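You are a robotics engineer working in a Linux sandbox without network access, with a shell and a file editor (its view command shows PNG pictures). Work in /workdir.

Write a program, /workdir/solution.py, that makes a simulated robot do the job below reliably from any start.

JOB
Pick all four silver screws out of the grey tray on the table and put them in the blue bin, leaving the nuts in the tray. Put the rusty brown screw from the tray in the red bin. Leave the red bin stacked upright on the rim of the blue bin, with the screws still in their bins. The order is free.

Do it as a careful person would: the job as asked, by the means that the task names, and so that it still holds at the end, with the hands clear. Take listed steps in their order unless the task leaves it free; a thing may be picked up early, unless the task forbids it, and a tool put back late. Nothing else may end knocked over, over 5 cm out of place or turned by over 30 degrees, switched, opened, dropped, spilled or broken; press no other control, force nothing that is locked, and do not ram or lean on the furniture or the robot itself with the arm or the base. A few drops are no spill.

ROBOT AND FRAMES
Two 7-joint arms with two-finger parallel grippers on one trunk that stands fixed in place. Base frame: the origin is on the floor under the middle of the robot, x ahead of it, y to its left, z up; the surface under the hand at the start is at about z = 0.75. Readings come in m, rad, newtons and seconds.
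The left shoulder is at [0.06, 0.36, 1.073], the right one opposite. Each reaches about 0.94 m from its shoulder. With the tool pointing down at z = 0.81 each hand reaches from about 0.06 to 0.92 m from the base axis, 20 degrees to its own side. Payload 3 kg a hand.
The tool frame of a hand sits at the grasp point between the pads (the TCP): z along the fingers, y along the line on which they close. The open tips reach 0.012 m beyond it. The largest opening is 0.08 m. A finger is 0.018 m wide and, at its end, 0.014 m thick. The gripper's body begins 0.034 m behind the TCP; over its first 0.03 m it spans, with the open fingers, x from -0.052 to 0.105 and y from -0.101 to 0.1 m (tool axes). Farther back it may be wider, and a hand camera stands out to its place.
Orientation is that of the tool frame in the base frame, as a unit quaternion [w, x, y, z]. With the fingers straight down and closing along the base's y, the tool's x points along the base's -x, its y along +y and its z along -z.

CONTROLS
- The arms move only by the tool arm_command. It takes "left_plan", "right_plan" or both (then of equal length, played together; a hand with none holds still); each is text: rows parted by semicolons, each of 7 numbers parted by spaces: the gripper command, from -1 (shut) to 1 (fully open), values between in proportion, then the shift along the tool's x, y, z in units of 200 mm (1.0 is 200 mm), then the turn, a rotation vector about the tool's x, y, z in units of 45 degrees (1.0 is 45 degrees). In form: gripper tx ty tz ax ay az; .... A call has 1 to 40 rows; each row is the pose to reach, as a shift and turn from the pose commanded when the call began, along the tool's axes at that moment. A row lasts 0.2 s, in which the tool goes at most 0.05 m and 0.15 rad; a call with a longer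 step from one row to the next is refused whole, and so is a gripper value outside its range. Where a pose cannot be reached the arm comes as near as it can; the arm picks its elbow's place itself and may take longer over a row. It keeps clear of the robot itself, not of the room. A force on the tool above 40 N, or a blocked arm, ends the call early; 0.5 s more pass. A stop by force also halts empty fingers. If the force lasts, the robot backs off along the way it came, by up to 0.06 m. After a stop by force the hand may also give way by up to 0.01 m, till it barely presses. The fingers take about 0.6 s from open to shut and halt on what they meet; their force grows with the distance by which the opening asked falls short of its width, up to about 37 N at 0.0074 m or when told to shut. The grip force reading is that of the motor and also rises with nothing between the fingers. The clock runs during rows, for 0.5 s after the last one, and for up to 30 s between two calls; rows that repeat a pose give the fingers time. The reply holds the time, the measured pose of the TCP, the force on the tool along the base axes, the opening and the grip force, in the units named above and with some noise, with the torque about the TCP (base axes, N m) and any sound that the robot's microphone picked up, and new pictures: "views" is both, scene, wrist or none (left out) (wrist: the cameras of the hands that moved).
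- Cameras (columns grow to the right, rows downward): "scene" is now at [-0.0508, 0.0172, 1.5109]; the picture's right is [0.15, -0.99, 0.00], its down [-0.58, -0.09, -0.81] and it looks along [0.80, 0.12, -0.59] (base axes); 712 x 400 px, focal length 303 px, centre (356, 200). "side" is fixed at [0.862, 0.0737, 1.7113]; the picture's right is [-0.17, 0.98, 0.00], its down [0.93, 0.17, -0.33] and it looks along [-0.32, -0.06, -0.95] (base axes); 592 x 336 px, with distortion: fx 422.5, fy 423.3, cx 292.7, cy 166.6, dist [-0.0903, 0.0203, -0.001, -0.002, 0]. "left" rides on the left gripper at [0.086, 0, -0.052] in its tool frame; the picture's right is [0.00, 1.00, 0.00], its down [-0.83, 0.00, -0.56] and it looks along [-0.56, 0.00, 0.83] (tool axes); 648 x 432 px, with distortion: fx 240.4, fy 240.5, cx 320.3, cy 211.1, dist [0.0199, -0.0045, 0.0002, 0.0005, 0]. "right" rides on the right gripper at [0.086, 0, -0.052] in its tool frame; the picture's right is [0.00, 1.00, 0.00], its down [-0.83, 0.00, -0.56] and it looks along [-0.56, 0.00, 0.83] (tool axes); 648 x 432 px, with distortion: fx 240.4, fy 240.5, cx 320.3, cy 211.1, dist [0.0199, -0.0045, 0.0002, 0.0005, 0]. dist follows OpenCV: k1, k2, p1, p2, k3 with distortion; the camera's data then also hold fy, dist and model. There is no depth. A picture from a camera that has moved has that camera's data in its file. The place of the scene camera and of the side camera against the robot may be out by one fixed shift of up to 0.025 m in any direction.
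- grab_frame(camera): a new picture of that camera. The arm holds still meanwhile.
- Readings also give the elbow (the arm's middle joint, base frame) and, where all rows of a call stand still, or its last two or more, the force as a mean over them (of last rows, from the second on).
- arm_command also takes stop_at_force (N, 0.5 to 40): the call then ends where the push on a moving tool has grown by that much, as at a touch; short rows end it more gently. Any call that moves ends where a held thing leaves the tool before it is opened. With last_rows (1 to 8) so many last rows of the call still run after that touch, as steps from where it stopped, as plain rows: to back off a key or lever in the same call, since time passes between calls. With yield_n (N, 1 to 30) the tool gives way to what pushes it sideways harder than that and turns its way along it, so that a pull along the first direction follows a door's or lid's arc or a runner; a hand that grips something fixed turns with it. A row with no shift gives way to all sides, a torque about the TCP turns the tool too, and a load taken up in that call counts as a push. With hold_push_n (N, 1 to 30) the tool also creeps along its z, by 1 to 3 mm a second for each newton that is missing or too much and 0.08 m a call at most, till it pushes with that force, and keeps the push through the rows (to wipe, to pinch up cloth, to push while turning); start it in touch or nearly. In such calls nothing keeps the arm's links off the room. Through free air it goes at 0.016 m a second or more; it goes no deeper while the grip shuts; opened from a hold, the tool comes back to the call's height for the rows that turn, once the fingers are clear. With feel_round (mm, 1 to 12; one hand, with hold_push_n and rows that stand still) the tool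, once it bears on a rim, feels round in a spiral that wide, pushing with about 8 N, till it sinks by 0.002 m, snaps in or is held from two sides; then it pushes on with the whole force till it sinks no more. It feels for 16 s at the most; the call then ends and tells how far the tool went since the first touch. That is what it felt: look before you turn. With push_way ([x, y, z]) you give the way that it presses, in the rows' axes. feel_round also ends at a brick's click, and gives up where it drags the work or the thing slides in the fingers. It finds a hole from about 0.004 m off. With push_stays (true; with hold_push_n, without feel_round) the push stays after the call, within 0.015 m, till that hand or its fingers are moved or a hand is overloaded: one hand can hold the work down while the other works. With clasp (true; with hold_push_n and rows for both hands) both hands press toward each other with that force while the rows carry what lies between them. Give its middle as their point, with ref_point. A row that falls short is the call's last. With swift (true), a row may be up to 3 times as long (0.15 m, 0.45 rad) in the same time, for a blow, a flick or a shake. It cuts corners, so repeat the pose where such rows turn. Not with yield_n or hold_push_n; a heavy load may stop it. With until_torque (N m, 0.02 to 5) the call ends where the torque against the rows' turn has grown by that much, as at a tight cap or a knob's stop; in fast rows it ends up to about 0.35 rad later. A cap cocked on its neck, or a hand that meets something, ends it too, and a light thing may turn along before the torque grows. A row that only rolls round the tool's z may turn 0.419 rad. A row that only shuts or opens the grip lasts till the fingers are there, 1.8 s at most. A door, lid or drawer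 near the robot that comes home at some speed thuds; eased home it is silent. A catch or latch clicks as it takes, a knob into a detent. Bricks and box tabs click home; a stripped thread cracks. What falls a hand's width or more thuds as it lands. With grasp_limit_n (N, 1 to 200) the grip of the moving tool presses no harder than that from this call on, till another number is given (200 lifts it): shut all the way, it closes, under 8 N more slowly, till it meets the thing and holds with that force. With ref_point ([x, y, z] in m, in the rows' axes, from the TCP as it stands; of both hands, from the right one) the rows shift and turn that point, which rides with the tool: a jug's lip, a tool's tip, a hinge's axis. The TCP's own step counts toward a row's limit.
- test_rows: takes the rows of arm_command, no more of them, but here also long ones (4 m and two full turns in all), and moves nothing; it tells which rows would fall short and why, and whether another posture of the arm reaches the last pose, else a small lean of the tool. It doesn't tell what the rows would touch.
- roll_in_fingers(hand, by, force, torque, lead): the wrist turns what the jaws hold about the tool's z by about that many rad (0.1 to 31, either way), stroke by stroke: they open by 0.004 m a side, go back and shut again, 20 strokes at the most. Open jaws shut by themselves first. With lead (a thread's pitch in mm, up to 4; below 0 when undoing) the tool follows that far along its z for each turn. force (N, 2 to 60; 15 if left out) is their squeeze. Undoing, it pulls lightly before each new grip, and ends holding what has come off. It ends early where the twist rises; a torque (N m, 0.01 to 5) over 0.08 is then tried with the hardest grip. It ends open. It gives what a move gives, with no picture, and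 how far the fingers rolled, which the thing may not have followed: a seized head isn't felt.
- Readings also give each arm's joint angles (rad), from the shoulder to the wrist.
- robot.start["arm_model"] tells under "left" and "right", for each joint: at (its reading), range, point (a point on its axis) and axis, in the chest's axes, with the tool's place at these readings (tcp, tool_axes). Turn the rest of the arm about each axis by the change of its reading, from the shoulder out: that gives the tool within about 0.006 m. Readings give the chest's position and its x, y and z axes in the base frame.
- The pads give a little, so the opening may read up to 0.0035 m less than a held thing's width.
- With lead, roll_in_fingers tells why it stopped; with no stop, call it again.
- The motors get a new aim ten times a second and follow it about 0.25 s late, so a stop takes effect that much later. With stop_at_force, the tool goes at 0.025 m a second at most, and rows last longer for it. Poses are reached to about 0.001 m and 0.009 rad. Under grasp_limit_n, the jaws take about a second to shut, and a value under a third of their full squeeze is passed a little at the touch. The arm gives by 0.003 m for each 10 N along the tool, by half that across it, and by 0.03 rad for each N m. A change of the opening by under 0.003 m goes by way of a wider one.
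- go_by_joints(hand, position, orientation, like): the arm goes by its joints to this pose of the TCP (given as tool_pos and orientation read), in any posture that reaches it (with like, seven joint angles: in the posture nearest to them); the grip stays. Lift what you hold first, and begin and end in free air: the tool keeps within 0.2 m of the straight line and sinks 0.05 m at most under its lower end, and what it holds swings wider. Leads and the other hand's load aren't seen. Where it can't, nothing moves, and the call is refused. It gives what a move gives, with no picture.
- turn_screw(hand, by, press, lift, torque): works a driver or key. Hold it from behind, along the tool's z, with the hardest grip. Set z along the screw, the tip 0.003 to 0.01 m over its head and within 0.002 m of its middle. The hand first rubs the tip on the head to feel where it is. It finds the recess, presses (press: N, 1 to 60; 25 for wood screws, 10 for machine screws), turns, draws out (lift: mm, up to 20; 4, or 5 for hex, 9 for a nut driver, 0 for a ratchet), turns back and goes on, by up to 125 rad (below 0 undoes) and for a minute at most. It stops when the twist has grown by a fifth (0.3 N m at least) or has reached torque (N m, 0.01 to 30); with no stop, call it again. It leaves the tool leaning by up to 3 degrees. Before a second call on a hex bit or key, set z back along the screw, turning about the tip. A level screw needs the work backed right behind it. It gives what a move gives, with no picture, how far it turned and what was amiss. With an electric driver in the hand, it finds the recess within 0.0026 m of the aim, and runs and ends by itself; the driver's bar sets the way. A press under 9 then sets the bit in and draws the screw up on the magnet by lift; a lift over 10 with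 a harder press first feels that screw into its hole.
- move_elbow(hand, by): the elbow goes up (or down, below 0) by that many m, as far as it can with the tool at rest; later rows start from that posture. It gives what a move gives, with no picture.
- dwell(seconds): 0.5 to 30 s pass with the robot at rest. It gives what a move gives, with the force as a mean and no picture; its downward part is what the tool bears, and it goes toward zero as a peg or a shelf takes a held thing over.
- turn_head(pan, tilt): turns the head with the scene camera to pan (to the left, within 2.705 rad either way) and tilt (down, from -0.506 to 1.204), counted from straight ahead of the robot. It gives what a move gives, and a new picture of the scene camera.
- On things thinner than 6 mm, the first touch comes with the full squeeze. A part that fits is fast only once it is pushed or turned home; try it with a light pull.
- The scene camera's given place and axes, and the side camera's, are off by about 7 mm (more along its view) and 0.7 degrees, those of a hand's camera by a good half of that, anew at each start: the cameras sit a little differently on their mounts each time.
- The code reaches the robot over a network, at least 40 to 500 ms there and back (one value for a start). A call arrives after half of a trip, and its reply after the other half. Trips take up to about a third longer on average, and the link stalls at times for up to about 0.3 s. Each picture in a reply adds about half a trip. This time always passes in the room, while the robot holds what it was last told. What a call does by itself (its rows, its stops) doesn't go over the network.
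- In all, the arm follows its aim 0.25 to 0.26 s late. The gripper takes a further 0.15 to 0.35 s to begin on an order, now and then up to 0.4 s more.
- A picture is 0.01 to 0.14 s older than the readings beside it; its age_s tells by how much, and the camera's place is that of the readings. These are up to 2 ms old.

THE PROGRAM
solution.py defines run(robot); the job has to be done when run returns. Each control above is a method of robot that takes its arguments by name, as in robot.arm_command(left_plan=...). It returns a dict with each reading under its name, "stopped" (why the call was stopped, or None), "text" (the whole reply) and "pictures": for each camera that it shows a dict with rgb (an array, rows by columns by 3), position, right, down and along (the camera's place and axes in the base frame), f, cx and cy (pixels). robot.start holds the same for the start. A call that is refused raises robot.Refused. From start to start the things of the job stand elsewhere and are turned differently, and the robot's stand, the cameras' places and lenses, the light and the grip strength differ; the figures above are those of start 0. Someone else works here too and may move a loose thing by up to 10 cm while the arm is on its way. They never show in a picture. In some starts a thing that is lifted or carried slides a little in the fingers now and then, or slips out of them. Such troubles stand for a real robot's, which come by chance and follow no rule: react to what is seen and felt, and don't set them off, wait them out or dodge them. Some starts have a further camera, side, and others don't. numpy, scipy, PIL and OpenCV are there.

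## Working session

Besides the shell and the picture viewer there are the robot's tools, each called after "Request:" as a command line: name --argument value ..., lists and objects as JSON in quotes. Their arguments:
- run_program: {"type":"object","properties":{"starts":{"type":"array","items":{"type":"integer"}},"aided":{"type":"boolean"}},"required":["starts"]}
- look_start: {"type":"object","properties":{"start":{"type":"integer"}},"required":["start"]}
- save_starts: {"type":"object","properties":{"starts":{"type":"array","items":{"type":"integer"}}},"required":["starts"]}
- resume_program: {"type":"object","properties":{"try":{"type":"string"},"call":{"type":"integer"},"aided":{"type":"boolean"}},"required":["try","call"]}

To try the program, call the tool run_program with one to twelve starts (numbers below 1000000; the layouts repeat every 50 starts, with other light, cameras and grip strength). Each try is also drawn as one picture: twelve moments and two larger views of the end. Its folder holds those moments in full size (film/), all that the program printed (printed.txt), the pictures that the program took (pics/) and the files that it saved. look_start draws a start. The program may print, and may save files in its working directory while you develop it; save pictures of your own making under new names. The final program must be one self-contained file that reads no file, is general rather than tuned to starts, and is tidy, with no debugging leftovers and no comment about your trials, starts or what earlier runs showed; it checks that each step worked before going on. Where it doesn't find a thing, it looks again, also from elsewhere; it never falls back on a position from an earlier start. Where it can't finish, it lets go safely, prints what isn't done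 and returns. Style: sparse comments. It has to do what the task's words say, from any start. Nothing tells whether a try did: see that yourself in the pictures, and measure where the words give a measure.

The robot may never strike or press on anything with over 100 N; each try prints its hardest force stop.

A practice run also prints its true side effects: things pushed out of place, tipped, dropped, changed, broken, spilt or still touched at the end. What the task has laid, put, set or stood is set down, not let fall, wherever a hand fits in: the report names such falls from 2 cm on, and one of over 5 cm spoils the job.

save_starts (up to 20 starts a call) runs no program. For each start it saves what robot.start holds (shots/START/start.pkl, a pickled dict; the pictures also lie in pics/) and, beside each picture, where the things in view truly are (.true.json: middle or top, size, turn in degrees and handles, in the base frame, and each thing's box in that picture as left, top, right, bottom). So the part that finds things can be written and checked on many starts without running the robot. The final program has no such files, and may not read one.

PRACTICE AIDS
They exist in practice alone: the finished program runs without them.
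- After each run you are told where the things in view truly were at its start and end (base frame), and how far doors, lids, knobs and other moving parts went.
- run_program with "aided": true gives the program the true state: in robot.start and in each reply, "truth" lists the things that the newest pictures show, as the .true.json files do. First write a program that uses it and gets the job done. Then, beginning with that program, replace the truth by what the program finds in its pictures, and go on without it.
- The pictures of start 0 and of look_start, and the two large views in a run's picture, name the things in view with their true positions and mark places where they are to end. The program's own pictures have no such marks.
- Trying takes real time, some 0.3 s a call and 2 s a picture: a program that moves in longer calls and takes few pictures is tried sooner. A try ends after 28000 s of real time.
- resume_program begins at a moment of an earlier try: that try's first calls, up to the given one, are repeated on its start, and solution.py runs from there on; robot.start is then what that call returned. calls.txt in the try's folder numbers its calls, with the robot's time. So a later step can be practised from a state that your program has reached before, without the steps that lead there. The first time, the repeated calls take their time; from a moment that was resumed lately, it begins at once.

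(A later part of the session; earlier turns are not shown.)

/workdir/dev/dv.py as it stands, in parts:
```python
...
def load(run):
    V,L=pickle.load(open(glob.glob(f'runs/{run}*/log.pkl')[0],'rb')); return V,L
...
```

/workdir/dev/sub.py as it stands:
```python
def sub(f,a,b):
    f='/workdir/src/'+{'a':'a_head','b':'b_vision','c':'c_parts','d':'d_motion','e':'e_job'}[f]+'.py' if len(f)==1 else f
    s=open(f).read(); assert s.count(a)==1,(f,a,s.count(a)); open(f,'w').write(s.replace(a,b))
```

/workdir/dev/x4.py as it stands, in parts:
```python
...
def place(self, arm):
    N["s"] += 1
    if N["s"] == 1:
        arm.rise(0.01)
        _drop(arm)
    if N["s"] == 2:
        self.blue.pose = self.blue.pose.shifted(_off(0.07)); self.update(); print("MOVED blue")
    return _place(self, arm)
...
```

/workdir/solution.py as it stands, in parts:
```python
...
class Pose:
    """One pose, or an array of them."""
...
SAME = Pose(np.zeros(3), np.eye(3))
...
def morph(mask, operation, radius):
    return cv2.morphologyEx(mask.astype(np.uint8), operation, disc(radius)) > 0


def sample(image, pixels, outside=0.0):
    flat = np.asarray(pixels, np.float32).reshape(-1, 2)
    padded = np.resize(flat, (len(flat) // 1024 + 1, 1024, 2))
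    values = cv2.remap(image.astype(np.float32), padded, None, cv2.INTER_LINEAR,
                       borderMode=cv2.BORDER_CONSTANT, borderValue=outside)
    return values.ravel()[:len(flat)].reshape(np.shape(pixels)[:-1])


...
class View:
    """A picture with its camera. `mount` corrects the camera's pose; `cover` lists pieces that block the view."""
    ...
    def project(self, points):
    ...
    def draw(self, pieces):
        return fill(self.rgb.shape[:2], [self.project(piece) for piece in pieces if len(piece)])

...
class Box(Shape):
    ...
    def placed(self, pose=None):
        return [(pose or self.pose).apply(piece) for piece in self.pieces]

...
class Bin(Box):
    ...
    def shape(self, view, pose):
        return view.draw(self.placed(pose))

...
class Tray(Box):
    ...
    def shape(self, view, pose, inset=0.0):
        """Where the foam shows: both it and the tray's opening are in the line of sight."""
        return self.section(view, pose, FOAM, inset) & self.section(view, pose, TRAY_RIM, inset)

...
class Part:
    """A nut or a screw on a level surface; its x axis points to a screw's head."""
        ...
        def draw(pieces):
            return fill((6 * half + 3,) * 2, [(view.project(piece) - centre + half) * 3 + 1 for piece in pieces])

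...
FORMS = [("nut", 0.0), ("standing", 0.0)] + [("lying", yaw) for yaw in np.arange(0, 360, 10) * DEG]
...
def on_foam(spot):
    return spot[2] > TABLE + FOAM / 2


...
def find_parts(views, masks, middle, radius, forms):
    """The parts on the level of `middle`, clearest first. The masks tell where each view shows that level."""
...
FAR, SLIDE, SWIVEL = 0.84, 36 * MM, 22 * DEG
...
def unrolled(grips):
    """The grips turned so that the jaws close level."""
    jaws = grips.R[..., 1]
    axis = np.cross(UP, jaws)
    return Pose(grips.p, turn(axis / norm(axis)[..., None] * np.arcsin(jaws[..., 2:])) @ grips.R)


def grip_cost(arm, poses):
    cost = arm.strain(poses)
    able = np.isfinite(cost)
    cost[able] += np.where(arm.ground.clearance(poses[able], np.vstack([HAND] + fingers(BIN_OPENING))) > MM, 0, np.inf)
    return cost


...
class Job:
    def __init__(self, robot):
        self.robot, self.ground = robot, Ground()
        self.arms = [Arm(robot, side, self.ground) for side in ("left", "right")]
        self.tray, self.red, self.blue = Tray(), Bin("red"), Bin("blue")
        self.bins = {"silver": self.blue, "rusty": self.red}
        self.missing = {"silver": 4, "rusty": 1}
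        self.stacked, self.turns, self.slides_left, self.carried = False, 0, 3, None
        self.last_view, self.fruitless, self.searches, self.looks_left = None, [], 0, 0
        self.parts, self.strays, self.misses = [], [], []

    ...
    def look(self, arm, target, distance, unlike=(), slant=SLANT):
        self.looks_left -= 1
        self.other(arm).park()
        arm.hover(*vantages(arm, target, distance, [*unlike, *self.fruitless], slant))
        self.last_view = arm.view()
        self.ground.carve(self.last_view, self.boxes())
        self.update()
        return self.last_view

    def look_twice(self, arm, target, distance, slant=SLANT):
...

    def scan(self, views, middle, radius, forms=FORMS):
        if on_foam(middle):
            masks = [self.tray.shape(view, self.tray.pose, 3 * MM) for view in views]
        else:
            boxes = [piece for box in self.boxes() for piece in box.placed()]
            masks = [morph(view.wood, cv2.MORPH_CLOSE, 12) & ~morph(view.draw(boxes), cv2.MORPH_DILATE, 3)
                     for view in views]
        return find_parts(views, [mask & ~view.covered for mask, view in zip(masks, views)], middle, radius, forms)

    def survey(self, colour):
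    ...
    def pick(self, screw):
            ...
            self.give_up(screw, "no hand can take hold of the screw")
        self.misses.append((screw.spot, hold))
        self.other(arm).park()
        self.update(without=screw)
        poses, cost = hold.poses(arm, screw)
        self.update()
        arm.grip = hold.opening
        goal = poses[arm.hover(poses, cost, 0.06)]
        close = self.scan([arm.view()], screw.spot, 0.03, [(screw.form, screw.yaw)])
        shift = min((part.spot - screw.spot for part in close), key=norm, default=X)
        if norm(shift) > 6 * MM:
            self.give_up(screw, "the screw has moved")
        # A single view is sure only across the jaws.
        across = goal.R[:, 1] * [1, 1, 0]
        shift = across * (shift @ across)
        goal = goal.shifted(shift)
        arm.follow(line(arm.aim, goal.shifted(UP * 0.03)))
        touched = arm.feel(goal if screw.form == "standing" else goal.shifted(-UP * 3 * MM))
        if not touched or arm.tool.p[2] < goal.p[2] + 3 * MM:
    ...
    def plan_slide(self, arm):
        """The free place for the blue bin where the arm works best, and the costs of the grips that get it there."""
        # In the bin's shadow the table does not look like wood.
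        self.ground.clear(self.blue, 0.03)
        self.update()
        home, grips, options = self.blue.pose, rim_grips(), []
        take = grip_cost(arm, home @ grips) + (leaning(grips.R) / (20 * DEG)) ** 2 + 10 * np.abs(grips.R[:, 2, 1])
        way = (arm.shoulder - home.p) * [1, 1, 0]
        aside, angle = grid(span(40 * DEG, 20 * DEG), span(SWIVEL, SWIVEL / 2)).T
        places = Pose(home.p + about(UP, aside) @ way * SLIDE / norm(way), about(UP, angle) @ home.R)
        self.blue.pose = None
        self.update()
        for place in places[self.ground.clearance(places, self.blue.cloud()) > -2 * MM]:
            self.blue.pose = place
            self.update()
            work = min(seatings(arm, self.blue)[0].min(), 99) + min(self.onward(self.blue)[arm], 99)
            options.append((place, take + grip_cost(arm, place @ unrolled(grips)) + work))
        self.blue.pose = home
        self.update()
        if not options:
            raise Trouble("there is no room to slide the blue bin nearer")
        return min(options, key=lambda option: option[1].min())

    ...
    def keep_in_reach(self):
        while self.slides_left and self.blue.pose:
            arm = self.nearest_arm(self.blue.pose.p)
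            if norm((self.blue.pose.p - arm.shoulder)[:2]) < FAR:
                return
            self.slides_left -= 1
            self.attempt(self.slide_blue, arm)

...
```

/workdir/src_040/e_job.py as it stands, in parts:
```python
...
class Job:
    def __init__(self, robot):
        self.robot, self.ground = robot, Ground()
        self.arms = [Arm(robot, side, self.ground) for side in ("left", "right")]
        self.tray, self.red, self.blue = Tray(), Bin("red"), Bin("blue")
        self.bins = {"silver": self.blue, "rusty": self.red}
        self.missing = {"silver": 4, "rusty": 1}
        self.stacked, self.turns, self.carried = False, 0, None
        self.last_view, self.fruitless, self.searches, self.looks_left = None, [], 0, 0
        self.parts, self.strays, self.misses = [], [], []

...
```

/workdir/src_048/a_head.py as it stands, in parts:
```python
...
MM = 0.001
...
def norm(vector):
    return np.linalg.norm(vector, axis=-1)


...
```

View /workdir/v/m49.png

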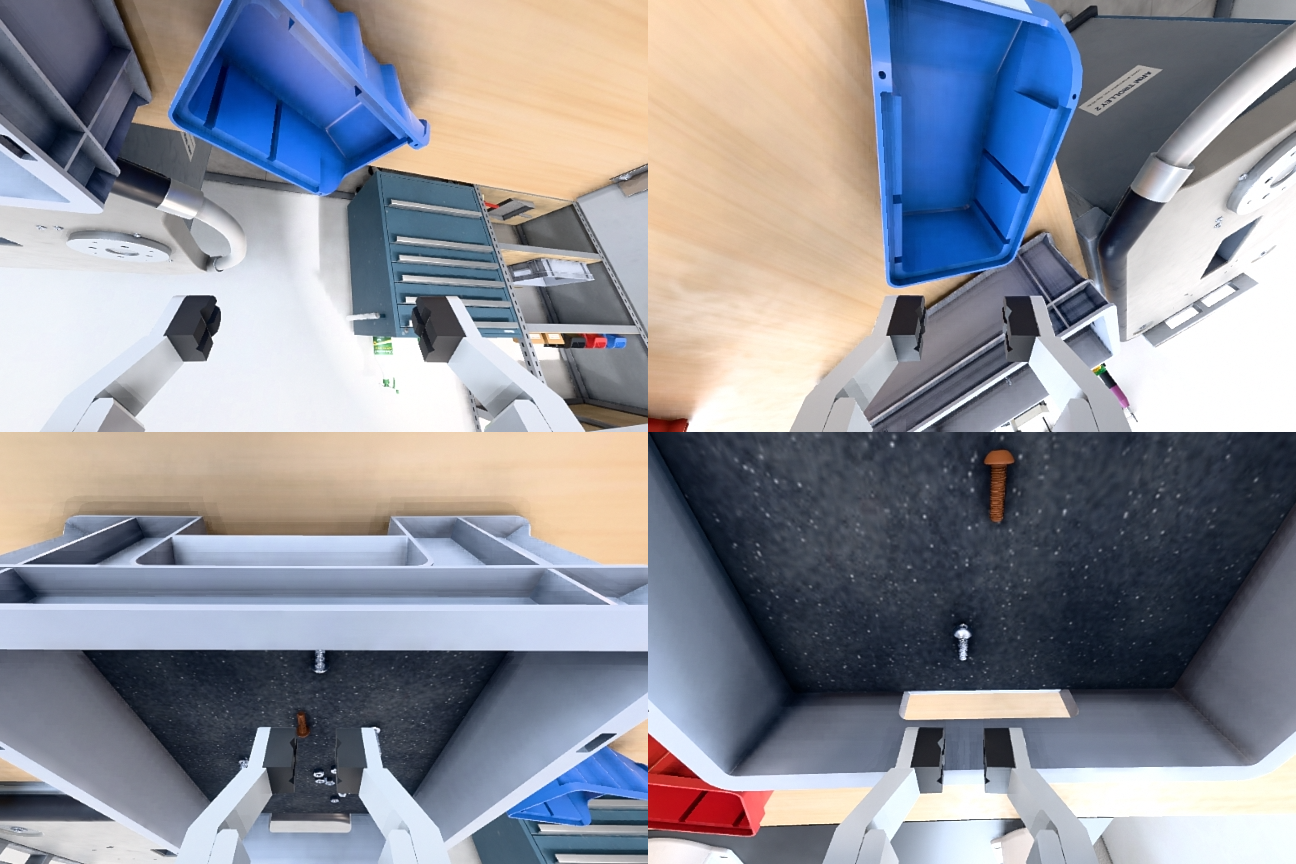

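```bash
cd /workdir && python3 - <<'E'
import sys; sys.path.insert(0,'dev')
from sub import sub
sub('e', '''    def scan(self, views, middle, radius, forms=FORMS):
        if on_foam(middle):
            masks = [self.tray.shape(view, self.tray.pose, 3 * MM) for view in views]
        else:
            boxes = [piece for box in self.boxes() for piece in box.placed()]
            masks = [morph(view.wood, cv2.MORPH_CLOSE, 12) & ~morph(view.draw(boxes), cv2.MORPH_DILATE, 3)
                     for view in views]
        return find_parts(views, [mask & ~view.covered for mask, view in zip(masks, views)], middle, radius, forms)
''', '''    def surface(self, view, spot):
        """Where the view shows the foam or the table, whichever the spot lies on."""
        if on_foam(spot):
            return self.tray.shape(view, self.tray.pose, 3 * MM) & ~view.covered
        boxes = view.draw([piece for box in self.boxes() for piece in box.placed()])
        return morph(view.wood, cv2.MORPH_CLOSE, 12) & ~morph(boxes, cv2.MORPH_DILATE, 3) & ~view.covered

    def scan(self, views, middle, radius, forms=FORMS):
        return find_parts(views, [self.surface(view, middle) for view in views], middle, radius, forms)
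''')
sub('e', '''        close = self.scan([arm.view()], screw.spot, 0.03, [(screw.form, screw.yaw)])
        shift = min((part.spot - screw.spot for part in close), key=norm, default=X)
''', '''        view = arm.view()
        close = self.scan([view], screw.spot, 0.03, [(screw.form, screw.yaw)])
        in_sight = sample(self.surface(view, screw.spot), view.project(screw.axis)).min() > 0.9
        shift = min((part.spot - screw.spot for part in close), key=norm, default=X * in_sight)
''')
sub('e', '''        self.stacked, self.turns, self.slides_left, self.carried = False, 0, 3, None
''', '''        self.stacked, self.turns, self.carried = False, 0, None
        self.slides_left, self.first_place = 3, None
''')
sub('e', '''            options.append((place, take + grip_cost(arm, place @ unrolled(grips)) + work))
''', '''            astray = max(norm(place.p - self.first_place.p) - SLIDE - 6 * MM, 0) / MM
            options.append((place, take + grip_cost(arm, place @ unrolled(grips)) + work + astray))
''')
sub('e', '''        while self.slides_left and self.blue.pose:
''', '''        self.first_place = self.first_place or self.blue.pose
        while self.slides_left and self.blue.pose:
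''')
E
./build.sh final; awk 'length>120' solution.py; grep -n "__bool__\|__len__\|def sample" -A4 src/a_head.py | head -30
python3 - <<'E'
import sys, pickle, cv2, numpy as np
sys.path.insert(0,'/workdir')
from solution import *
V,L = pickle.load(open('/workdir/runs/049_start42/log.pkl','rb'))
import inspect; print(inspect.getsource(View.__init__))
E
```

```text
1533 solution.py
    def __init__(self, picture, mount=SAME, cover=()):
        self.rgb = picture["rgb"].astype(np.float32)
        self.light = 255 * (self.rgb / 255) ** 1.6
        axes = np.column_stack([picture[key] for key in ("right", "down", "along")])
        self.pose = Pose(picture["position"], turn(rotation_vector(axes))) @ mount
        self.focal = np.array([picture["f"], picture.get("fy", picture["f"])])
        self.centre = np.array([picture["cx"], picture["cy"]])
        self.dist = np.array(picture.get("dist", np.zeros(5)), float)
        self.covered = morph(self.draw(cover), cv2.MORPH_DILATE, 4)
```

```bash
cd /workdir && grep -n "def sample" -A8 solution.py; grep -n "class Pose" -A40 solution.py | grep -n "def "; python3 - <<'E'
import sys, pickle, cv2, numpy as np
sys.path.insert(0,'/workdir')
from solution import *
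V,L = pickle.load(open('/workdir/runs/049_start42/log.pkl','rb'))
def mk(i):
    d=V[i]; v=View(dict(rgb=cv2.imdecode(d['png'],1),position=d['p'],right=d['R'][:,0],down=d['R'][:,1],along=d['R'][:,2],f=d['focal'][0],fy=d['focal'][1],cx=d['centre'][0],cy=d['centre'][1],dist=d['dist']))
    v.covered=np.unpackbits(d['covered']).reshape(v.rgb.shape[:2]).astype(bool); return v
j=Job.__new__(Job); j.tray,j.red,j.blue=Tray(),Bin('red'),Bin('blue')
for e in L:
    if e[0]=='scan' and len(e[1])==1:
        for b,p in zip((j.tray,j.red,j.blue),e[5]): b.pose=Pose(*p) if p else None
        v=mk(e[1][0]); s=Part(*e[4][0][0],e[2])
        print(e[1], sample(j.surface(v,s.spot), v.project(s.axis)).min()>0.9, len(j.scan([v],s.spot,0.03,e[4][0])), X*(sample(j.surface(v,s.spot), v.project(s.axis)).min()>0.9))
print(bool(SAME))
E
cp solution.py final_v3.py; cp -r src src_050
```

```text
178:def sample(image, pixels, outside=0.0):
179-    flat = np.asarray(pixels, np.float32).reshape(-1, 2)
180-    padded = np.resize(flat, (len(flat) // 1024 + 1, 1024, 2))
181-    values = cv2.remap(image.astype(np.float32), padded, None, cv2.INTER_LINEAR,
182-                       borderMode=cv2.BORDER_CONSTANT, borderValue=outside)
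183-    return values.ravel()[:len(flat)].reshape(np.shape(pixels)[:-1])
184-
185-
186-def blobs(mask, least):
4:67-    def __init__(self, p, R):
7:70-    def __getitem__(self, index):
10:73-    def __matmul__(self, other):
13:76-    def apply(self, points):
17:80-    def local(self, points):
20:83-    def inverse(self):
23:86-    def shifted(self, shift):
26:89-    def nudged(self, step):
31:94-    def step_to(self, other):
38:101-def line(start, end, pace=0.035):
[22] True 1 [1. 0. 0.]
[25] False 0 [0. 0. 0.]
[31] True 1 [1. 0. 0.]
[34] True 1 [1. 0. 0.]
[38] True 1 [1. 0. 0.]
[44] True 1 [1. 0. 0.]
[48] True 1 [1. 0. 0.]
[54] True 1 [1. 0. 0.]
[60] False 0 [0. 0. 0.]
[66] False 0 [0. 0. 0.]
[72] True 1 [1. 0. 0.]
[78] True 1 [1. 0. 0.]
True
```

Request:
run_program --starts '[46,47,48,49,64,92]'

```text
start 46: the program ran to its end; ended at 503 s after 290 calls; force stops 0; side effects: none; picture: runs/050_start46/film.png
truly, at the start (base frame, m): button head screw middle [0.7, 0.143, 0.826], turned -90.0 degrees; blue parts bin middle [0.727, 0.417, 0.787], turned 103.0 degrees; button head screw middle [0.688, 0.023, 0.819], turned -90.0 degrees; button head screw middle [0.76, 0.023, 0.826], turned -90.0 degrees; button head screw middle [0.808, 0.023, 0.819], turned -90.0 degrees; rusty screw middle [0.688, 0.083, 0.819], turned -90.0 degrees; red parts bin middle [0.284, 0.236, 0.787], turned 120.0 degrees; blue bin's stacking rim top [0.726, 0.417, 0.819], turned 103.0 degrees; pick-up magnet middle [0.58, 0.56, 0.783], turned -90.0 degrees; top right small parts cabinet drawer middle [0.893, 0.546, 0.944], slid to 0.0 (shut 0.0, open 0.125); grey tray middle [0.75, 0.083, 0.809], turned -90.0 degrees; hex nut middle [0.785, 0.096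, 0.817], turned -71.0 degrees; hex nut middle [0.776, 0.115, 0.817], turned -105.0 degrees; foam insert middle [0.75, 0.083, 0.784], turned -90.0 degrees; yellow test screw middle [0.506, 0.722, 0.754], turned -120.0 degrees; hex nut middle [0.802, 0.098, 0.817], turned -48.0 degrees
truly, at the end (base frame, m): blue parts bin middle [0.728, 0.413, 0.787], turned 103.0 degrees; red parts bin middle [0.731, 0.413, 0.857], turned 103.0 degrees; blue bin's stacking rim top [0.727, 0.413, 0.819], turned 103.0 degrees; gauge lifting knob middle [0.5, -0.815, 0.919], slid to -0.0 (shut 0.0, open 0.025); scale power key middle [0.472, -0.549, 0.784], slid to -0.0 (shut 0.0, open 0.002); scale tare key middle [0.472, -0.585, 0.784], slid to -0.0 (shut 0.0, open 0.002); scale part dial middle [0.481, -0.692, 0.793], turned to -45.0 degrees (shut -45.0, open 45.0); counting scale middle [0.57, -0.62, 0.782], turned -90.0 degrees; pick-up magnet middle [0.58, 0.56, 0.783], turned -90.0 degrees; thickness gauge middle [0.525, -0.815, 0.842], turned -90.0 degrees; tapped test plate middle [0.56, 0.74, 0.76], turned -90.0 degrees
truly, parts that move: top right small parts cabinet drawer slides from 0 (shut) to 125 (open) mm: 0 at the start, 0 to 0 on the way, 0 at the end; scale power key slides from 0 (shut) to 2 (open) mm: -0 at the start, -0 to -0 on the way, -0 at the end; scale tare key slides from 0 (shut) to 2 (open) mm: -0 at the start, -0 to -0 on the way, -0 at the end; scale part dial turns from -45 (shut) to 45 (open) degrees: -45 at the start, -45 to -45 on the way, -45 at the end; gauge lifting knob slides from 0 (shut) to 25 (open) mm: -0 at the start, -0 to -0 on the way, -0 at the end; top third small parts cabinet drawer slides from 0 (shut) to 125 (open) mm: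 0 at the start, 0 to 0 on the way, 0 at the end; middle right small parts cabinet drawer slides from 0 (shut) to 125 (open) mm: 0 at the start, 0 to 0 on the way, 0 at the end; middle third small parts cabinet drawer slides from 0 (shut) to 125 (open) mm: 0 at the start, 0 to 0 on the way, 0 at the end

start 47: the program ran to its end; ended at 532 s after 285 calls; force stops 0; side effects: none; picture: runs/050_start47/film.png
truly, at the start (base frame, m): button head screw middle [0.599, -0.04, 0.826], turned -90.0 degrees; blue parts bin middle [0.629, 0.182, 0.787], turned -12.0 degrees; button head screw middle [0.587, -0.16, 0.819], turned -90.0 degrees; button head screw middle [0.659, -0.16, 0.826], turned -90.0 degrees; button head screw middle [0.707, -0.16, 0.819], turned -90.0 degrees; rusty screw middle [0.587, -0.1, 0.819], turned -90.0 degrees; red parts bin middle [0.427, 0.205, 0.787], turned -149.0 degrees; blue bin's stacking rim top [0.629, 0.183, 0.819], turned -12.0 degrees; grey tray middle [0.649, -0.1, 0.809], turned -90.0 degrees; hex nut middle [0.684, -0.087, 0.817], turned -71.0 degrees; hex nut middle [0.675, -0.068, 0.817], turned -105.0 degrees; foam insert middle [0.649, -0.1, 0.784], turned -90.0 degrees; hex nut middle [0.701, -0.085, 0.817], turned -48.0 degrees; hex nut middle [0.706, -0.074, 0.817], turned -85.0 degrees; hex nut middle [0.697, -0.043, 0.817], turned -62.0 degrees; hex nut middle [0.726, -0.059, 0.82], turned -139.0 degrees
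truly, at the end (base frame, m): button head screw middle [0.655, 0.181, 0.757], turned -110.0 degrees; blue parts bin middle [0.631, 0.181, 0.787], turned -12.0 degrees; button head screw middle [0.616, 0.184, 0.757], turned 79.0 degrees; button head screw middle [0.618, 0.225, 0.757], turned 46.0 degrees; button head screw middle [0.63, 0.188, 0.758], turned 64.0 degrees; rusty screw middle [0.632, 0.157, 0.827], turned 74.0 degrees; red parts bin middle [0.632, 0.18, 0.857], turned -12.0 degrees; blue bin's stacking rim top [0.631, 0.182, 0.819], turned -12.0 degrees; scale power key middle [0.522, -0.599, 0.784], slid to -0.0 (shut 0.0, open 0.002); scale tare key middle [0.522, -0.635, 0.784], slid to -0.0 (shut 0.0, open 0.002); gauge lifting knob middle [0.55, -0.865, 0.919], slid to -0.0 (shut 0.0, open 0.025); scale part dial middle [0.531, -0.742, 0.793], turned to -45.0 degrees (shut -45.0, open 45.0); counting scale middle [0.62, -0.67, 0.782], turned -90.0 degrees; pick-up magnet middle [0.63, 0.51, 0.783], turned -90.0 degrees; tapped test plate middle [0.61, 0.69, 0.76], turned -90.0 degrees
truly, parts that move: scale power key slides from 0 (shut) to 2 (open) mm: -0 at the start, -0 to -0 on the way, -0 at the end; scale tare key slides from 0 (shut) to 2 (open) mm: -0 at the start, -0 to -0 on the way, -0 at the end; scale part dial turns from -45 (shut) to 45 (open) degrees: -45 at the start, -45 to -45 on the way, -45 at the end; gauge lifting knob slides from 0 (shut) to 25 (open) mm: -0 at the start, -0 to -0 on the way, -0 at the end; middle right small parts cabinet drawer slides from 0 (shut) to 125 (open) mm: 0 at the start, 0 to 0 on the way, 0 at the end; bottom right small parts cabinet drawer slides from 0 (shut) to 125 (open) mm: 0 at the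 start, 0 to 0 on the way, 0 at the end; top right small parts cabinet drawer slides from 0 (shut) to 125 (open) mm: 0 at the start, 0 to 0 on the way, 0 at the end

start 48: the program ran to its end; ended at 721 s after 363 calls; force stops 0; side effects: none; picture: runs/050_start48/film.png
truly, at the start (base frame, m): button head screw middle [0.7, -0.094, 0.826], turned -90.0 degrees; blue parts bin middle [0.755, 0.131, 0.787], turned 170.0 degrees; button head screw middle [0.688, -0.214, 0.819], turned -90.0 degrees; button head screw middle [0.76, -0.214, 0.826], turned -90.0 degrees; button head screw middle [0.808, -0.214, 0.819], turned -90.0 degrees; rusty screw middle [0.688, -0.154, 0.819], turned -90.0 degrees; red parts bin middle [0.284, 0.1, 0.787], turned -78.0 degrees; blue bin's stacking rim top [0.755, 0.13, 0.819], turned 170.0 degrees; pick-up magnet middle [0.58, 0.26, 0.783], turned -90.0 degrees; brass nut middle [0.859, 0.314, 0.925], turned -88.0 degrees; brass nut middle [0.86, 0.336, 0.925], turned -76.0 degrees; black test screw middle [0.56, 0.44, 0.768], turned -90.0 degrees; yellow test screw middle [0.506, 0.422, 0.754], turned -120.0 degrees; tapped test plate middle [0.56, 0.44, 0.76], turned -90.0 degrees; top right small parts cabinet drawer middle [0.893, 0.246, 0.944], slid to 0.0 (shut 0.0, open 0.125); top third small parts cabinet drawer middle [0.893, 0.325, 0.944], slid to 0.0 (shut 0.0, open 0.125)
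truly, at the end (base frame, m): blue parts bin middle [0.752, 0.132, 0.787], turned 171.0 degrees; button head screw middle [0.759, 0.162, 0.757], turned -136.0 degrees; button head screw middle [0.743, 0.127, 0.757], turned -96.0 degrees; rusty screw middle [0.773, 0.156, 0.827], turned -109.0 degrees; red parts bin middle [0.752, 0.134, 0.857], turned 171.0 degrees; blue bin's stacking rim top [0.752, 0.13, 0.819], turned 171.0 degrees; tapped test plate middle [0.56, 0.44, 0.76], turned -90.0 degrees
truly, parts that move: top right small parts cabinet drawer slides from 0 (shut) to 125 (open) mm: 0 at the start, 0 to 0 on the way, 0 at the end; top third small parts cabinet drawer slides from 0 (shut) to 125 (open) mm: 0 at the start, 0 to 0 on the way, 0 at the end; middle right small parts cabinet drawer slides from 0 (shut) to 125 (open) mm: 0 at the start, 0 to 0 on the way, 0 at the end; middle third small parts cabinet drawer slides from 0 (shut) to 125 (open) mm: 0 at the start, 0 to 0 on the way, 0 at the end; top second small parts cabinet drawer slides from 0 (shut) to 125 (open) mm: 0 at the start, 0 to 0 on the way, 0 at the end; bottom right small parts cabinet drawer slides from 0 (shut) to 125 (open) mm: 0 at the start, 0 to 0 on the way, 0 at the end; middle second small parts cabinet drawer slides from 0 (shut) to 125 (open) mm: 0 at the start, 0 to 0 on the way, 0 at the end; bottom third small parts cabinet drawer slides from 0 (shut) to 125 (open) mm: 0 at the start, 0 to 0 on the way, 0 at the end

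start 49: the program ran to its end; ended at 514 s after 302 calls; force stops 0; side effects: none; picture: runs/050_start49/film.png
truly, at the start (base frame, m): button head screw middle [0.7, 0.188, 0.826], turned -90.0 degrees; blue parts bin middle [0.728, 0.4, 0.787], turned 112.0 degrees; button head screw middle [0.688, 0.068, 0.819], turned -90.0 degrees; button head screw middle [0.76, 0.068, 0.826], turned -90.0 degrees; button head screw middle [0.808, 0.068, 0.819], turned -90.0 degrees; rusty screw middle [0.688, 0.128, 0.819], turned -90.0 degrees; red parts bin middle [0.351, 0.524, 0.787], turned 81.0 degrees; blue bin's stacking rim top [0.727, 0.4, 0.819], turned 112.0 degrees; grey tray middle [0.75, 0.128, 0.809], turned -90.0 degrees; hex nut middle [0.785, 0.141, 0.817], turned -71.0 degrees; hex nut middle [0.776, 0.16, 0.817], turned -105.0 degrees; foam insert middle [0.75, 0.128, 0.784], turned -90.0 degrees; hex nut middle [0.802, 0.143, 0.817], turned -48.0 degrees; pick-up magnet middle [0.58, 0.56, 0.783], turned -90.0 degrees
truly, at the end (base frame, m): blue parts bin middle [0.727, 0.403, 0.787], turned 112.0 degrees; button head screw middle [0.745, 0.394, 0.757], turned 8.0 degrees; button head screw middle [0.765, 0.417, 0.757], turned 32.0 degrees; rusty screw middle [0.753, 0.406, 0.827], turned -163.0 degrees; red parts bin middle [0.73, 0.405, 0.857], turned 112.0 degrees; blue bin's stacking rim top [0.726, 0.403, 0.819], turned 112.0 degrees; gauge lifting knob middle [0.5, -0.815, 0.919], slid to -0.0 (shut 0.0, open 0.025); scale power key middle [0.472, -0.549, 0.784], slid to -0.0 (shut 0.0, open 0.002); scale tare key middle [0.472, -0.585, 0.784], slid to -0.0 (shut 0.0, open 0.002); gauge power key middle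 [0.486, -0.815, 0.886], slid to -0.0 (shut 0.0, open 0.002); scale part dial middle [0.481, -0.692, 0.793], turned to -45.0 degrees (shut -45.0, open 45.0); counting scale middle [0.57, -0.62, 0.782], turned -90.0 degrees; pick-up magnet middle [0.58, 0.56, 0.783], turned -90.0 degrees; thickness gauge middle [0.525, -0.815, 0.842], turned -90.0 degrees; tapped test plate middle [0.56, 0.74, 0.76], turned -90.0 degrees
truly, parts that move: scale power key slides from 0 (shut) to 2 (open) mm: -0 at the start, -0 to -0 on the way, -0 at the end; scale tare key slides from 0 (shut) to 2 (open) mm: -0 at the start, -0 to -0 on the way, -0 at the end; scale part dial turns from -45 (shut) to 45 (open) degrees: -45 at the start, -45 to -45 on the way, -45 at the end; gauge lifting knob slides from 0 (shut) to 25 (open) mm: -0 at the start, -0 to -0 on the way, -0 at the end; top right small parts cabinet drawer slides from 0 (shut) to 125 (open) mm: 0 at the start, 0 to 0 on the way, 0 at the end; middle right small parts cabinet drawer slides from 0 (shut) to 125 (open) mm: 0 at the start, 0 to 0 on the way, 0 at the end; top third small parts cabinet drawer slides from 0 (shut) to 125 (open) mm: 0 at the start, 0 to 0 on the way, 0 at the end; middle third small parts cabinet drawer slides from 0 (shut) to 125 (open) mm: 0 at the start, 0 to 0 on the way, 0 at the end

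start 64: the program ran to its end; ended at 790 s after 440 calls; force stops 0; side effects: none; picture: runs/050_start64/film.png
truly, at the start (base frame, m): button head screw middle [0.7, -0.096, 0.826], turned -90.0 degrees; blue parts bin middle [0.89, 0.123, 0.787], turned 32.0 degrees; button head screw middle [0.688, -0.216, 0.819], turned -90.0 degrees; button head screw middle [0.76, -0.216, 0.826], turned -90.0 degrees; button head screw middle [0.808, -0.216, 0.819], turned -90.0 degrees; rusty screw middle [0.688, -0.156, 0.819], turned -90.0 degrees; red parts bin middle [0.314, 0.09, 0.787], turned -166.0 degrees; blue bin's stacking rim top [0.889, 0.124, 0.819], turned 32.0 degrees; grey tray middle [0.75, -0.156, 0.809], turned -90.0 degrees; scale power key middle [0.472, -0.549, 0.784], slid to -0.0 (shut 0.0, open 0.002); foam insert middle [0.75, -0.156, 0.784], turned -90.0 degrees; hex nut middle [0.785, -0.143, 0.817], turned -71.0 degrees; hex nut middle [0.776, -0.124, 0.817], turned -105.0 degrees; hex nut middle [0.802, -0.141, 0.817], turned -48.0 degrees; hex nut middle [0.807, -0.13, 0.817], turned -85.0 degrees; scale tare key middle [0.472, -0.585, 0.784], slid to -0.0 (shut 0.0, open 0.002)
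truly, at the end (base frame, m): blue parts bin middle [0.858, 0.143, 0.787], turned 10.0 degrees; red parts bin middle [0.859, 0.138, 0.857], turned 10.0 degrees; blue bin's stacking rim top [0.858, 0.144, 0.819], turned 10.0 degrees; gauge lifting knob middle [0.5, -0.815, 0.919], slid to -0.0 (shut 0.0, open 0.025); scale power key middle [0.472, -0.549, 0.784], slid to -0.0 (shut 0.0, open 0.002); scale tare key middle [0.472, -0.585, 0.784], slid to -0.0 (shut 0.0, open 0.002); scale part dial middle [0.481, -0.692, 0.793], turned to -45.0 degrees (shut -45.0, open 45.0); counting scale middle [0.57, -0.62, 0.782], turned -90.0 degrees; pick-up magnet middle [0.58, 0.56, 0.783], turned -90.0 degrees; thickness gauge middle [0.525, -0.815, 0.842], turned -90.0 degrees; tapped test plate middle [0.56, 0.74, 0.76], turned -90.0 degrees
truly, parts that move: scale power key slides from 0 (shut) to 2 (open) mm: -0 at the start, -0 to -0 on the way, -0 at the end; scale tare key slides from 0 (shut) to 2 (open) mm: -0 at the start, -0 to -0 on the way, -0 at the end; gauge lifting knob slides from 0 (shut) to 25 (open) mm: -0 at the start, -0 to -0 on the way, -0 at the end; scale part dial turns from -45 (shut) to 45 (open) degrees: -45 at the start, -45 to -45 on the way, -45 at the end; top right small parts cabinet drawer slides from 0 (shut) to 125 (open) mm: 0 at the start, 0 to 0 on the way, 0 at the end; middle right small parts cabinet drawer slides from 0 (shut) to 125 (open) mm: 0 at the start, 0 to 0 on the way, 0 at the end; bottom right small parts cabinet drawer slides from 0 (shut) to 125 (open) mm: 0 at the start, 0 to 0 on the way, 0 at the end; top third small parts cabinet drawer slides from 0 (shut) to 125 (open) mm: 0 at the start, 0 to 0 on the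 way, 0 at the end

start 92: the program ran to its end; ended at 841 s after 425 calls; force stops 0; side effects: none; picture: runs/050_start92/film.png
truly, at the start (base frame, m): button head screw middle [0.7, -0.17, 0.826], turned -90.0 degrees; blue parts bin middle [0.887, 0.056, 0.787], turned 151.0 degrees; button head screw middle [0.688, -0.29, 0.819], turned -90.0 degrees; button head screw middle [0.76, -0.29, 0.826], turned -90.0 degrees; button head screw middle [0.808, -0.29, 0.819], turned -90.0 degrees; rusty screw middle [0.688, -0.23, 0.819], turned -90.0 degrees; red parts bin middle [0.438, 0.08, 0.787], turned 162.0 degrees; blue bin's stacking rim top [0.886, 0.055, 0.819], turned 151.0 degrees; scale power key middle [0.472, -0.549, 0.784], slid to -0.0 (shut 0.0, open 0.002); scale tare key middle [0.472, -0.585, 0.784], slid to -0.0 (shut 0.0, open 0.002); grey tray middle [0.75, -0.23, 0.809], turned -90.0 degrees; foam insert middle [0.75, -0.23, 0.784], turned -90.0 degrees; counting scale middle [0.57, -0.62, 0.782], turned -90.0 degrees; hex nut middle [0.776, -0.198, 0.817], turned -105.0 degrees; hex nut middle [0.785, -0.217, 0.817], turned -71.0 degrees; hex nut middle [0.802, -0.215, 0.817], turned -48.0 degrees
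truly, at the end (base frame, m): blue parts bin middle [0.85, 0.068, 0.787], turned 173.0 degrees; rusty screw middle [0.877, 0.054, 0.827], turned -156.0 degrees; red parts bin middle [0.851, 0.07, 0.857], turned 173.0 degrees; blue bin's stacking rim top [0.85, 0.067, 0.819], turned 173.0 degrees; gauge lifting knob middle [0.5, -0.815, 0.919], slid to -0.0 (shut 0.0, open 0.025); scale power key middle [0.472, -0.549, 0.784], slid to -0.0 (shut 0.0, open 0.002); scale tare key middle [0.472, -0.585, 0.784], slid to -0.0 (shut 0.0, open 0.002); gauge power key middle [0.486, -0.815, 0.886], slid to -0.0 (shut 0.0, open 0.002); scale part dial middle [0.481, -0.692, 0.793], turned to -45.0 degrees (shut -45.0, open 45.0); counting scale middle [0.57, -0.62, 0.782], turned -90.0 degrees; pick-up magnet middle [0.58, 0.56, 0.783], turned -90.0 degrees; thickness gauge middle [0.525, -0.815, 0.842], turned -90.0 degrees; tapped test plate middle [0.56, 0.74, 0.76], turned -90.0 degrees
truly, parts that move: scale power key slides from 0 (shut) to 2 (open) mm: -0 at the start, -0 to -0 on the way, -0 at the end; scale tare key slides from 0 (shut) to 2 (open) mm: -0 at the start, -0 to -0 on the way, -0 at the end; gauge lifting knob slides from 0 (shut) to 25 (open) mm: -0 at the start, -0 to -0 on the way, -0 at the end; scale part dial turns from -45 (shut) to 45 (open) degrees: -45 at the start, -45 to -45 on the way, -45 at the end; middle right small parts cabinet drawer slides from 0 (shut) to 125 (open) mm: 0 at the start, 0 to 0 on the way, 0 at the end; bottom right small parts cabinet drawer slides from 0 (shut) to 125 (open) mm: 0 at the start, 0 to 0 on the way, 0 at the end; top right small parts cabinet drawer slides from 0 (shut) to 125 (open) mm: 0 at the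 start, 0 to 0 on the way, 0 at the end; gauge power key slides from 0 (shut) to 2 (open) mm: -0 at the start, -0 to -0 on the way, -0 at the end
```

```bash
cd /workdir; for s in 46 47 48 49 64 92; do echo "== $s: $(cat runs/050_start$s/printed.txt | tr '\n' '|')"; done; python3 - <<'E'
import os, cv2, numpy as np
rows=[]
for s in (46,47,48,49,64,92):
    d=f'runs/050_start{s}/pics/'
    fs=sorted((f for f in os.listdir(d) if f.endswith('png') and 'scene' not in f and 'side' not in f), key=lambda f:int(f.split('_')[0]))
    ims=[cv2.imread(d+f) for f in fs]
    def share(im,col):
        h=cv2.cvtColor(im,cv2.COLOR_BGR2HSV)[40:300,180:470]
        if col=='b': return ((h[...,0]>95)&(h[...,0]<125)&(h[...,1]>140)).mean()
        if col=='r': return (((h[...,0]>170)|(h[...,0]<6))&(h[...,1]>150)).mean()
        return (h[...,2]<110).mean()*((h[...,1]<110).mean())
    tr=[i for i,im in enumerate(ims) if share(im,'t')>0.45]
    last_t=tr[-1]
    bl=[i for i,im in enumerate(ims[:last_t]) if share(im,'b')>0.15]
    rd=[i for i,im in enumerate(ims) if i>last_t and share(im,'r')>0.15]
    pick=[bl[-1], last_t-1, rd[2] if len(rd)>2 else rd[-1], len(ims)-1]
    row=[cv2.resize(ims[i],(486,324)) for i in pick]
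    for im,i in zip(row,pick): cv2.putText(im,f'{s} {fs[i]}',(5,315),0,0.6,(0,255,0),2)
    rows.append(np.hstack(row))
cv2.imwrite('v/c50a.png',np.vstack(rows[:3])); cv2.imwrite('v/c50b.png',np.vstack(rows[3:]))
E
```

```text
== 46: 
== 47: 
== 48: 
== 49: 
== 64: 
== 92: Traceback (most recent call last):
  File "<stdin>", line 13, in <module>
IndexError: list index out of range
```

View /workdir/v/c50a.png

```text
The path /workdir/v/c50a.png does not exist. Please provide a valid path.
```

View /workdir/v/c50b.png

```text
The path /workdir/v/c50b.png does not exist. Please provide a valid path.
```

```bash
cd /workdir && for s in 46 47 48 49 64 92; do echo "$s: $(ls runs/050_start$s/pics | grep png | sed 's/.png//' | tr '\n' ' ')"; done; ls runs/050_start46/film
```

```text
46: 000_left 000_right 000_scene 000_side 001_left 002_right 011_scene 015_left 021_left 026_scene 031_left 036_left 041_scene 046_left 051_left 056_left 061_left 066_left 071_left 082_left 087_left 097_left 103_left 108_left 112_left 126_left 131_left 135_left 145_left 150_left 159_left 163_left 168_left 172_left 182_left 187_left 196_left 200_left 204_left 209_left 219_left 223_left 232_left 239_right 244_right 248_right 258_right 262_right 271_right 279_left 284_left 288_left 292_left 299_left 308_left 323_left 328_left 
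47: 000_left 000_right 000_scene 000_side 001_left 002_right 011_scene 016_left 021_left 026_scene 031_left 036_left 041_scene 046_right 051_right 056_right 066_left 071_left 080_right 091_right 095_right 104_right 109_right 113_right 118_right 130_right 134_right 143_right 147_right 152_right 160_left 170_left 175_left 184_left 192_right 196_right 201_right 211_right 215_right 223_right 231_left 235_left 243_right 253_right 257_right 265_right 274_left 278_left 282_left 287_left 293_left 302_left 317_left 321_left 
48: 000_left 000_right 000_scene 000_side 001_left 002_right 011_scene 016_left 021_left 026_scene 031_left 036_left 041_scene 042_scene 047_right 052_right 057_right 069_left 074_left 079_left 094_left 098_left 103_left 114_left 118_left 127_left 135_right 140_right 144_right 154_right 170_left 175_left 179_left 190_left 194_left 203_left 211_right 215_right 220_right 229_right 245_left 249_left 253_left 263_left 267_left 276_left 280_left 284_left 288_left 298_left 302_left 311_left 318_right 322_right 326_right 336_right 340_right 349_right 357_left 362_left 366_left 370_left 376_left 386_left 401_left 405_left 
49: 000_left 000_right 000_scene 000_side 001_left 002_right 011_scene 016_left 021_left 026_scene 030_left 036_left 041_scene 046_left 051_left 056_left 061_left 066_left 071_left 086_left 091_left 095_left 107_left 111_left 120_left 125_left 130_left 134_left 148_left 152_left 157_left 167_left 172_left 181_left 185_left 189_left 194_left 204_left 208_left 217_left 221_left 226_left 230_left 240_left 244_left 253_left 257_left 261_left 266_left 275_left 280_left 289_left 293_left 297_left 301_left 306_left 312_left 321_left 337_left 341_left 
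64: 000_left 000_right 000_scene 000_side 001_left 002_right 011_scene 016_left 020_left 026_scene 031_left 036_left 041_scene 046_right 051_right 056_right 065_left 069_left 075_left 092_left 096_left 101_left 106_left 110_left 124_left 129_left 134_left 144_left 148_left 157_left 166_right 170_right 175_right 185_right 200_left 205_left 209_left 220_left 224_left 233_left 241_right 245_right 249_right 259_right 274_left 278_left 282_left 292_left 297_left 305_left 309_left 314_left 318_left 327_left 332_left 340_left 348_right 352_right 356_right 365_right 370_right 378_right 387_left 391_left 395_left 399_left 408_right 417_right 431_left 435_left 442_right 446_right 457_left 466_left 481_left 485_left 
92: 000_left 000_right 000_scene 000_side 001_left 002_right 011_scene 016_left 021_left 026_scene 031_left 036_left 041_scene 046_right 051_right 056_right 066_left 070_left 077_left 093_left 098_left 106_right 111_right 116_right 126_right 142_left 147_left 152_left 163_left 167_left 176_left 184_right 188_right 193_right 206_right 210_right 215_right 224_right 240_left 244_left 248_left 259_left 263_left 272_left 280_right 284_right 288_right 298_right 313_left 317_left 321_left 331_left 335_left 343_left 348_left 352_left 356_left 365_left 370_left 378_left 385_right 390_right 394_right 403_right 407_right 416_right 423_left 427_left 432_left 436_left 442_left 451_left 466_left 470_left 
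00_0s.png
01_21s.png
02_40s.png
03_67s.png
04_94s.png
05_122s.png
06_167s.png
07_212s.png
08_267s.png
09_331s.png
10_419s.png
11_503s.png
```

```bash
cd /workdir && cat > dev/chk.py <<'E'
import os, sys, cv2, numpy as np
run=sys.argv[1]; rows=[]
for s in sys.argv[2:]:
    s,_,extra=s.partition('+'); extra=int(extra or 0)
    d=f'runs/{run}_start{s}/pics/'
    fs=sorted((f for f in os.listdir(d) if f.endswith('png') and 'scene' not in f and 'side' not in f), key=lambda f:int(f.split('_')[0]))
    pick=[-14-extra,-7,-5,-1]
    row=[cv2.resize(cv2.imread(d+fs[i])[0:340,69:579],(486,324)) for i in pick]
    for im,i in zip(row,pick): cv2.putText(im,f'{s} {fs[i]}',(5,315),0,0.6,(0,255,0),2)
    rows.append(np.hstack(row))
for k in range(0,len(rows),3): cv2.imwrite(f'v/c{run}_{k//3}.png',np.vstack(rows[k:k+3]))
E
python3 dev/chk.py 050 46 47 48 49 64+6 92
```

```text
(no output)
```

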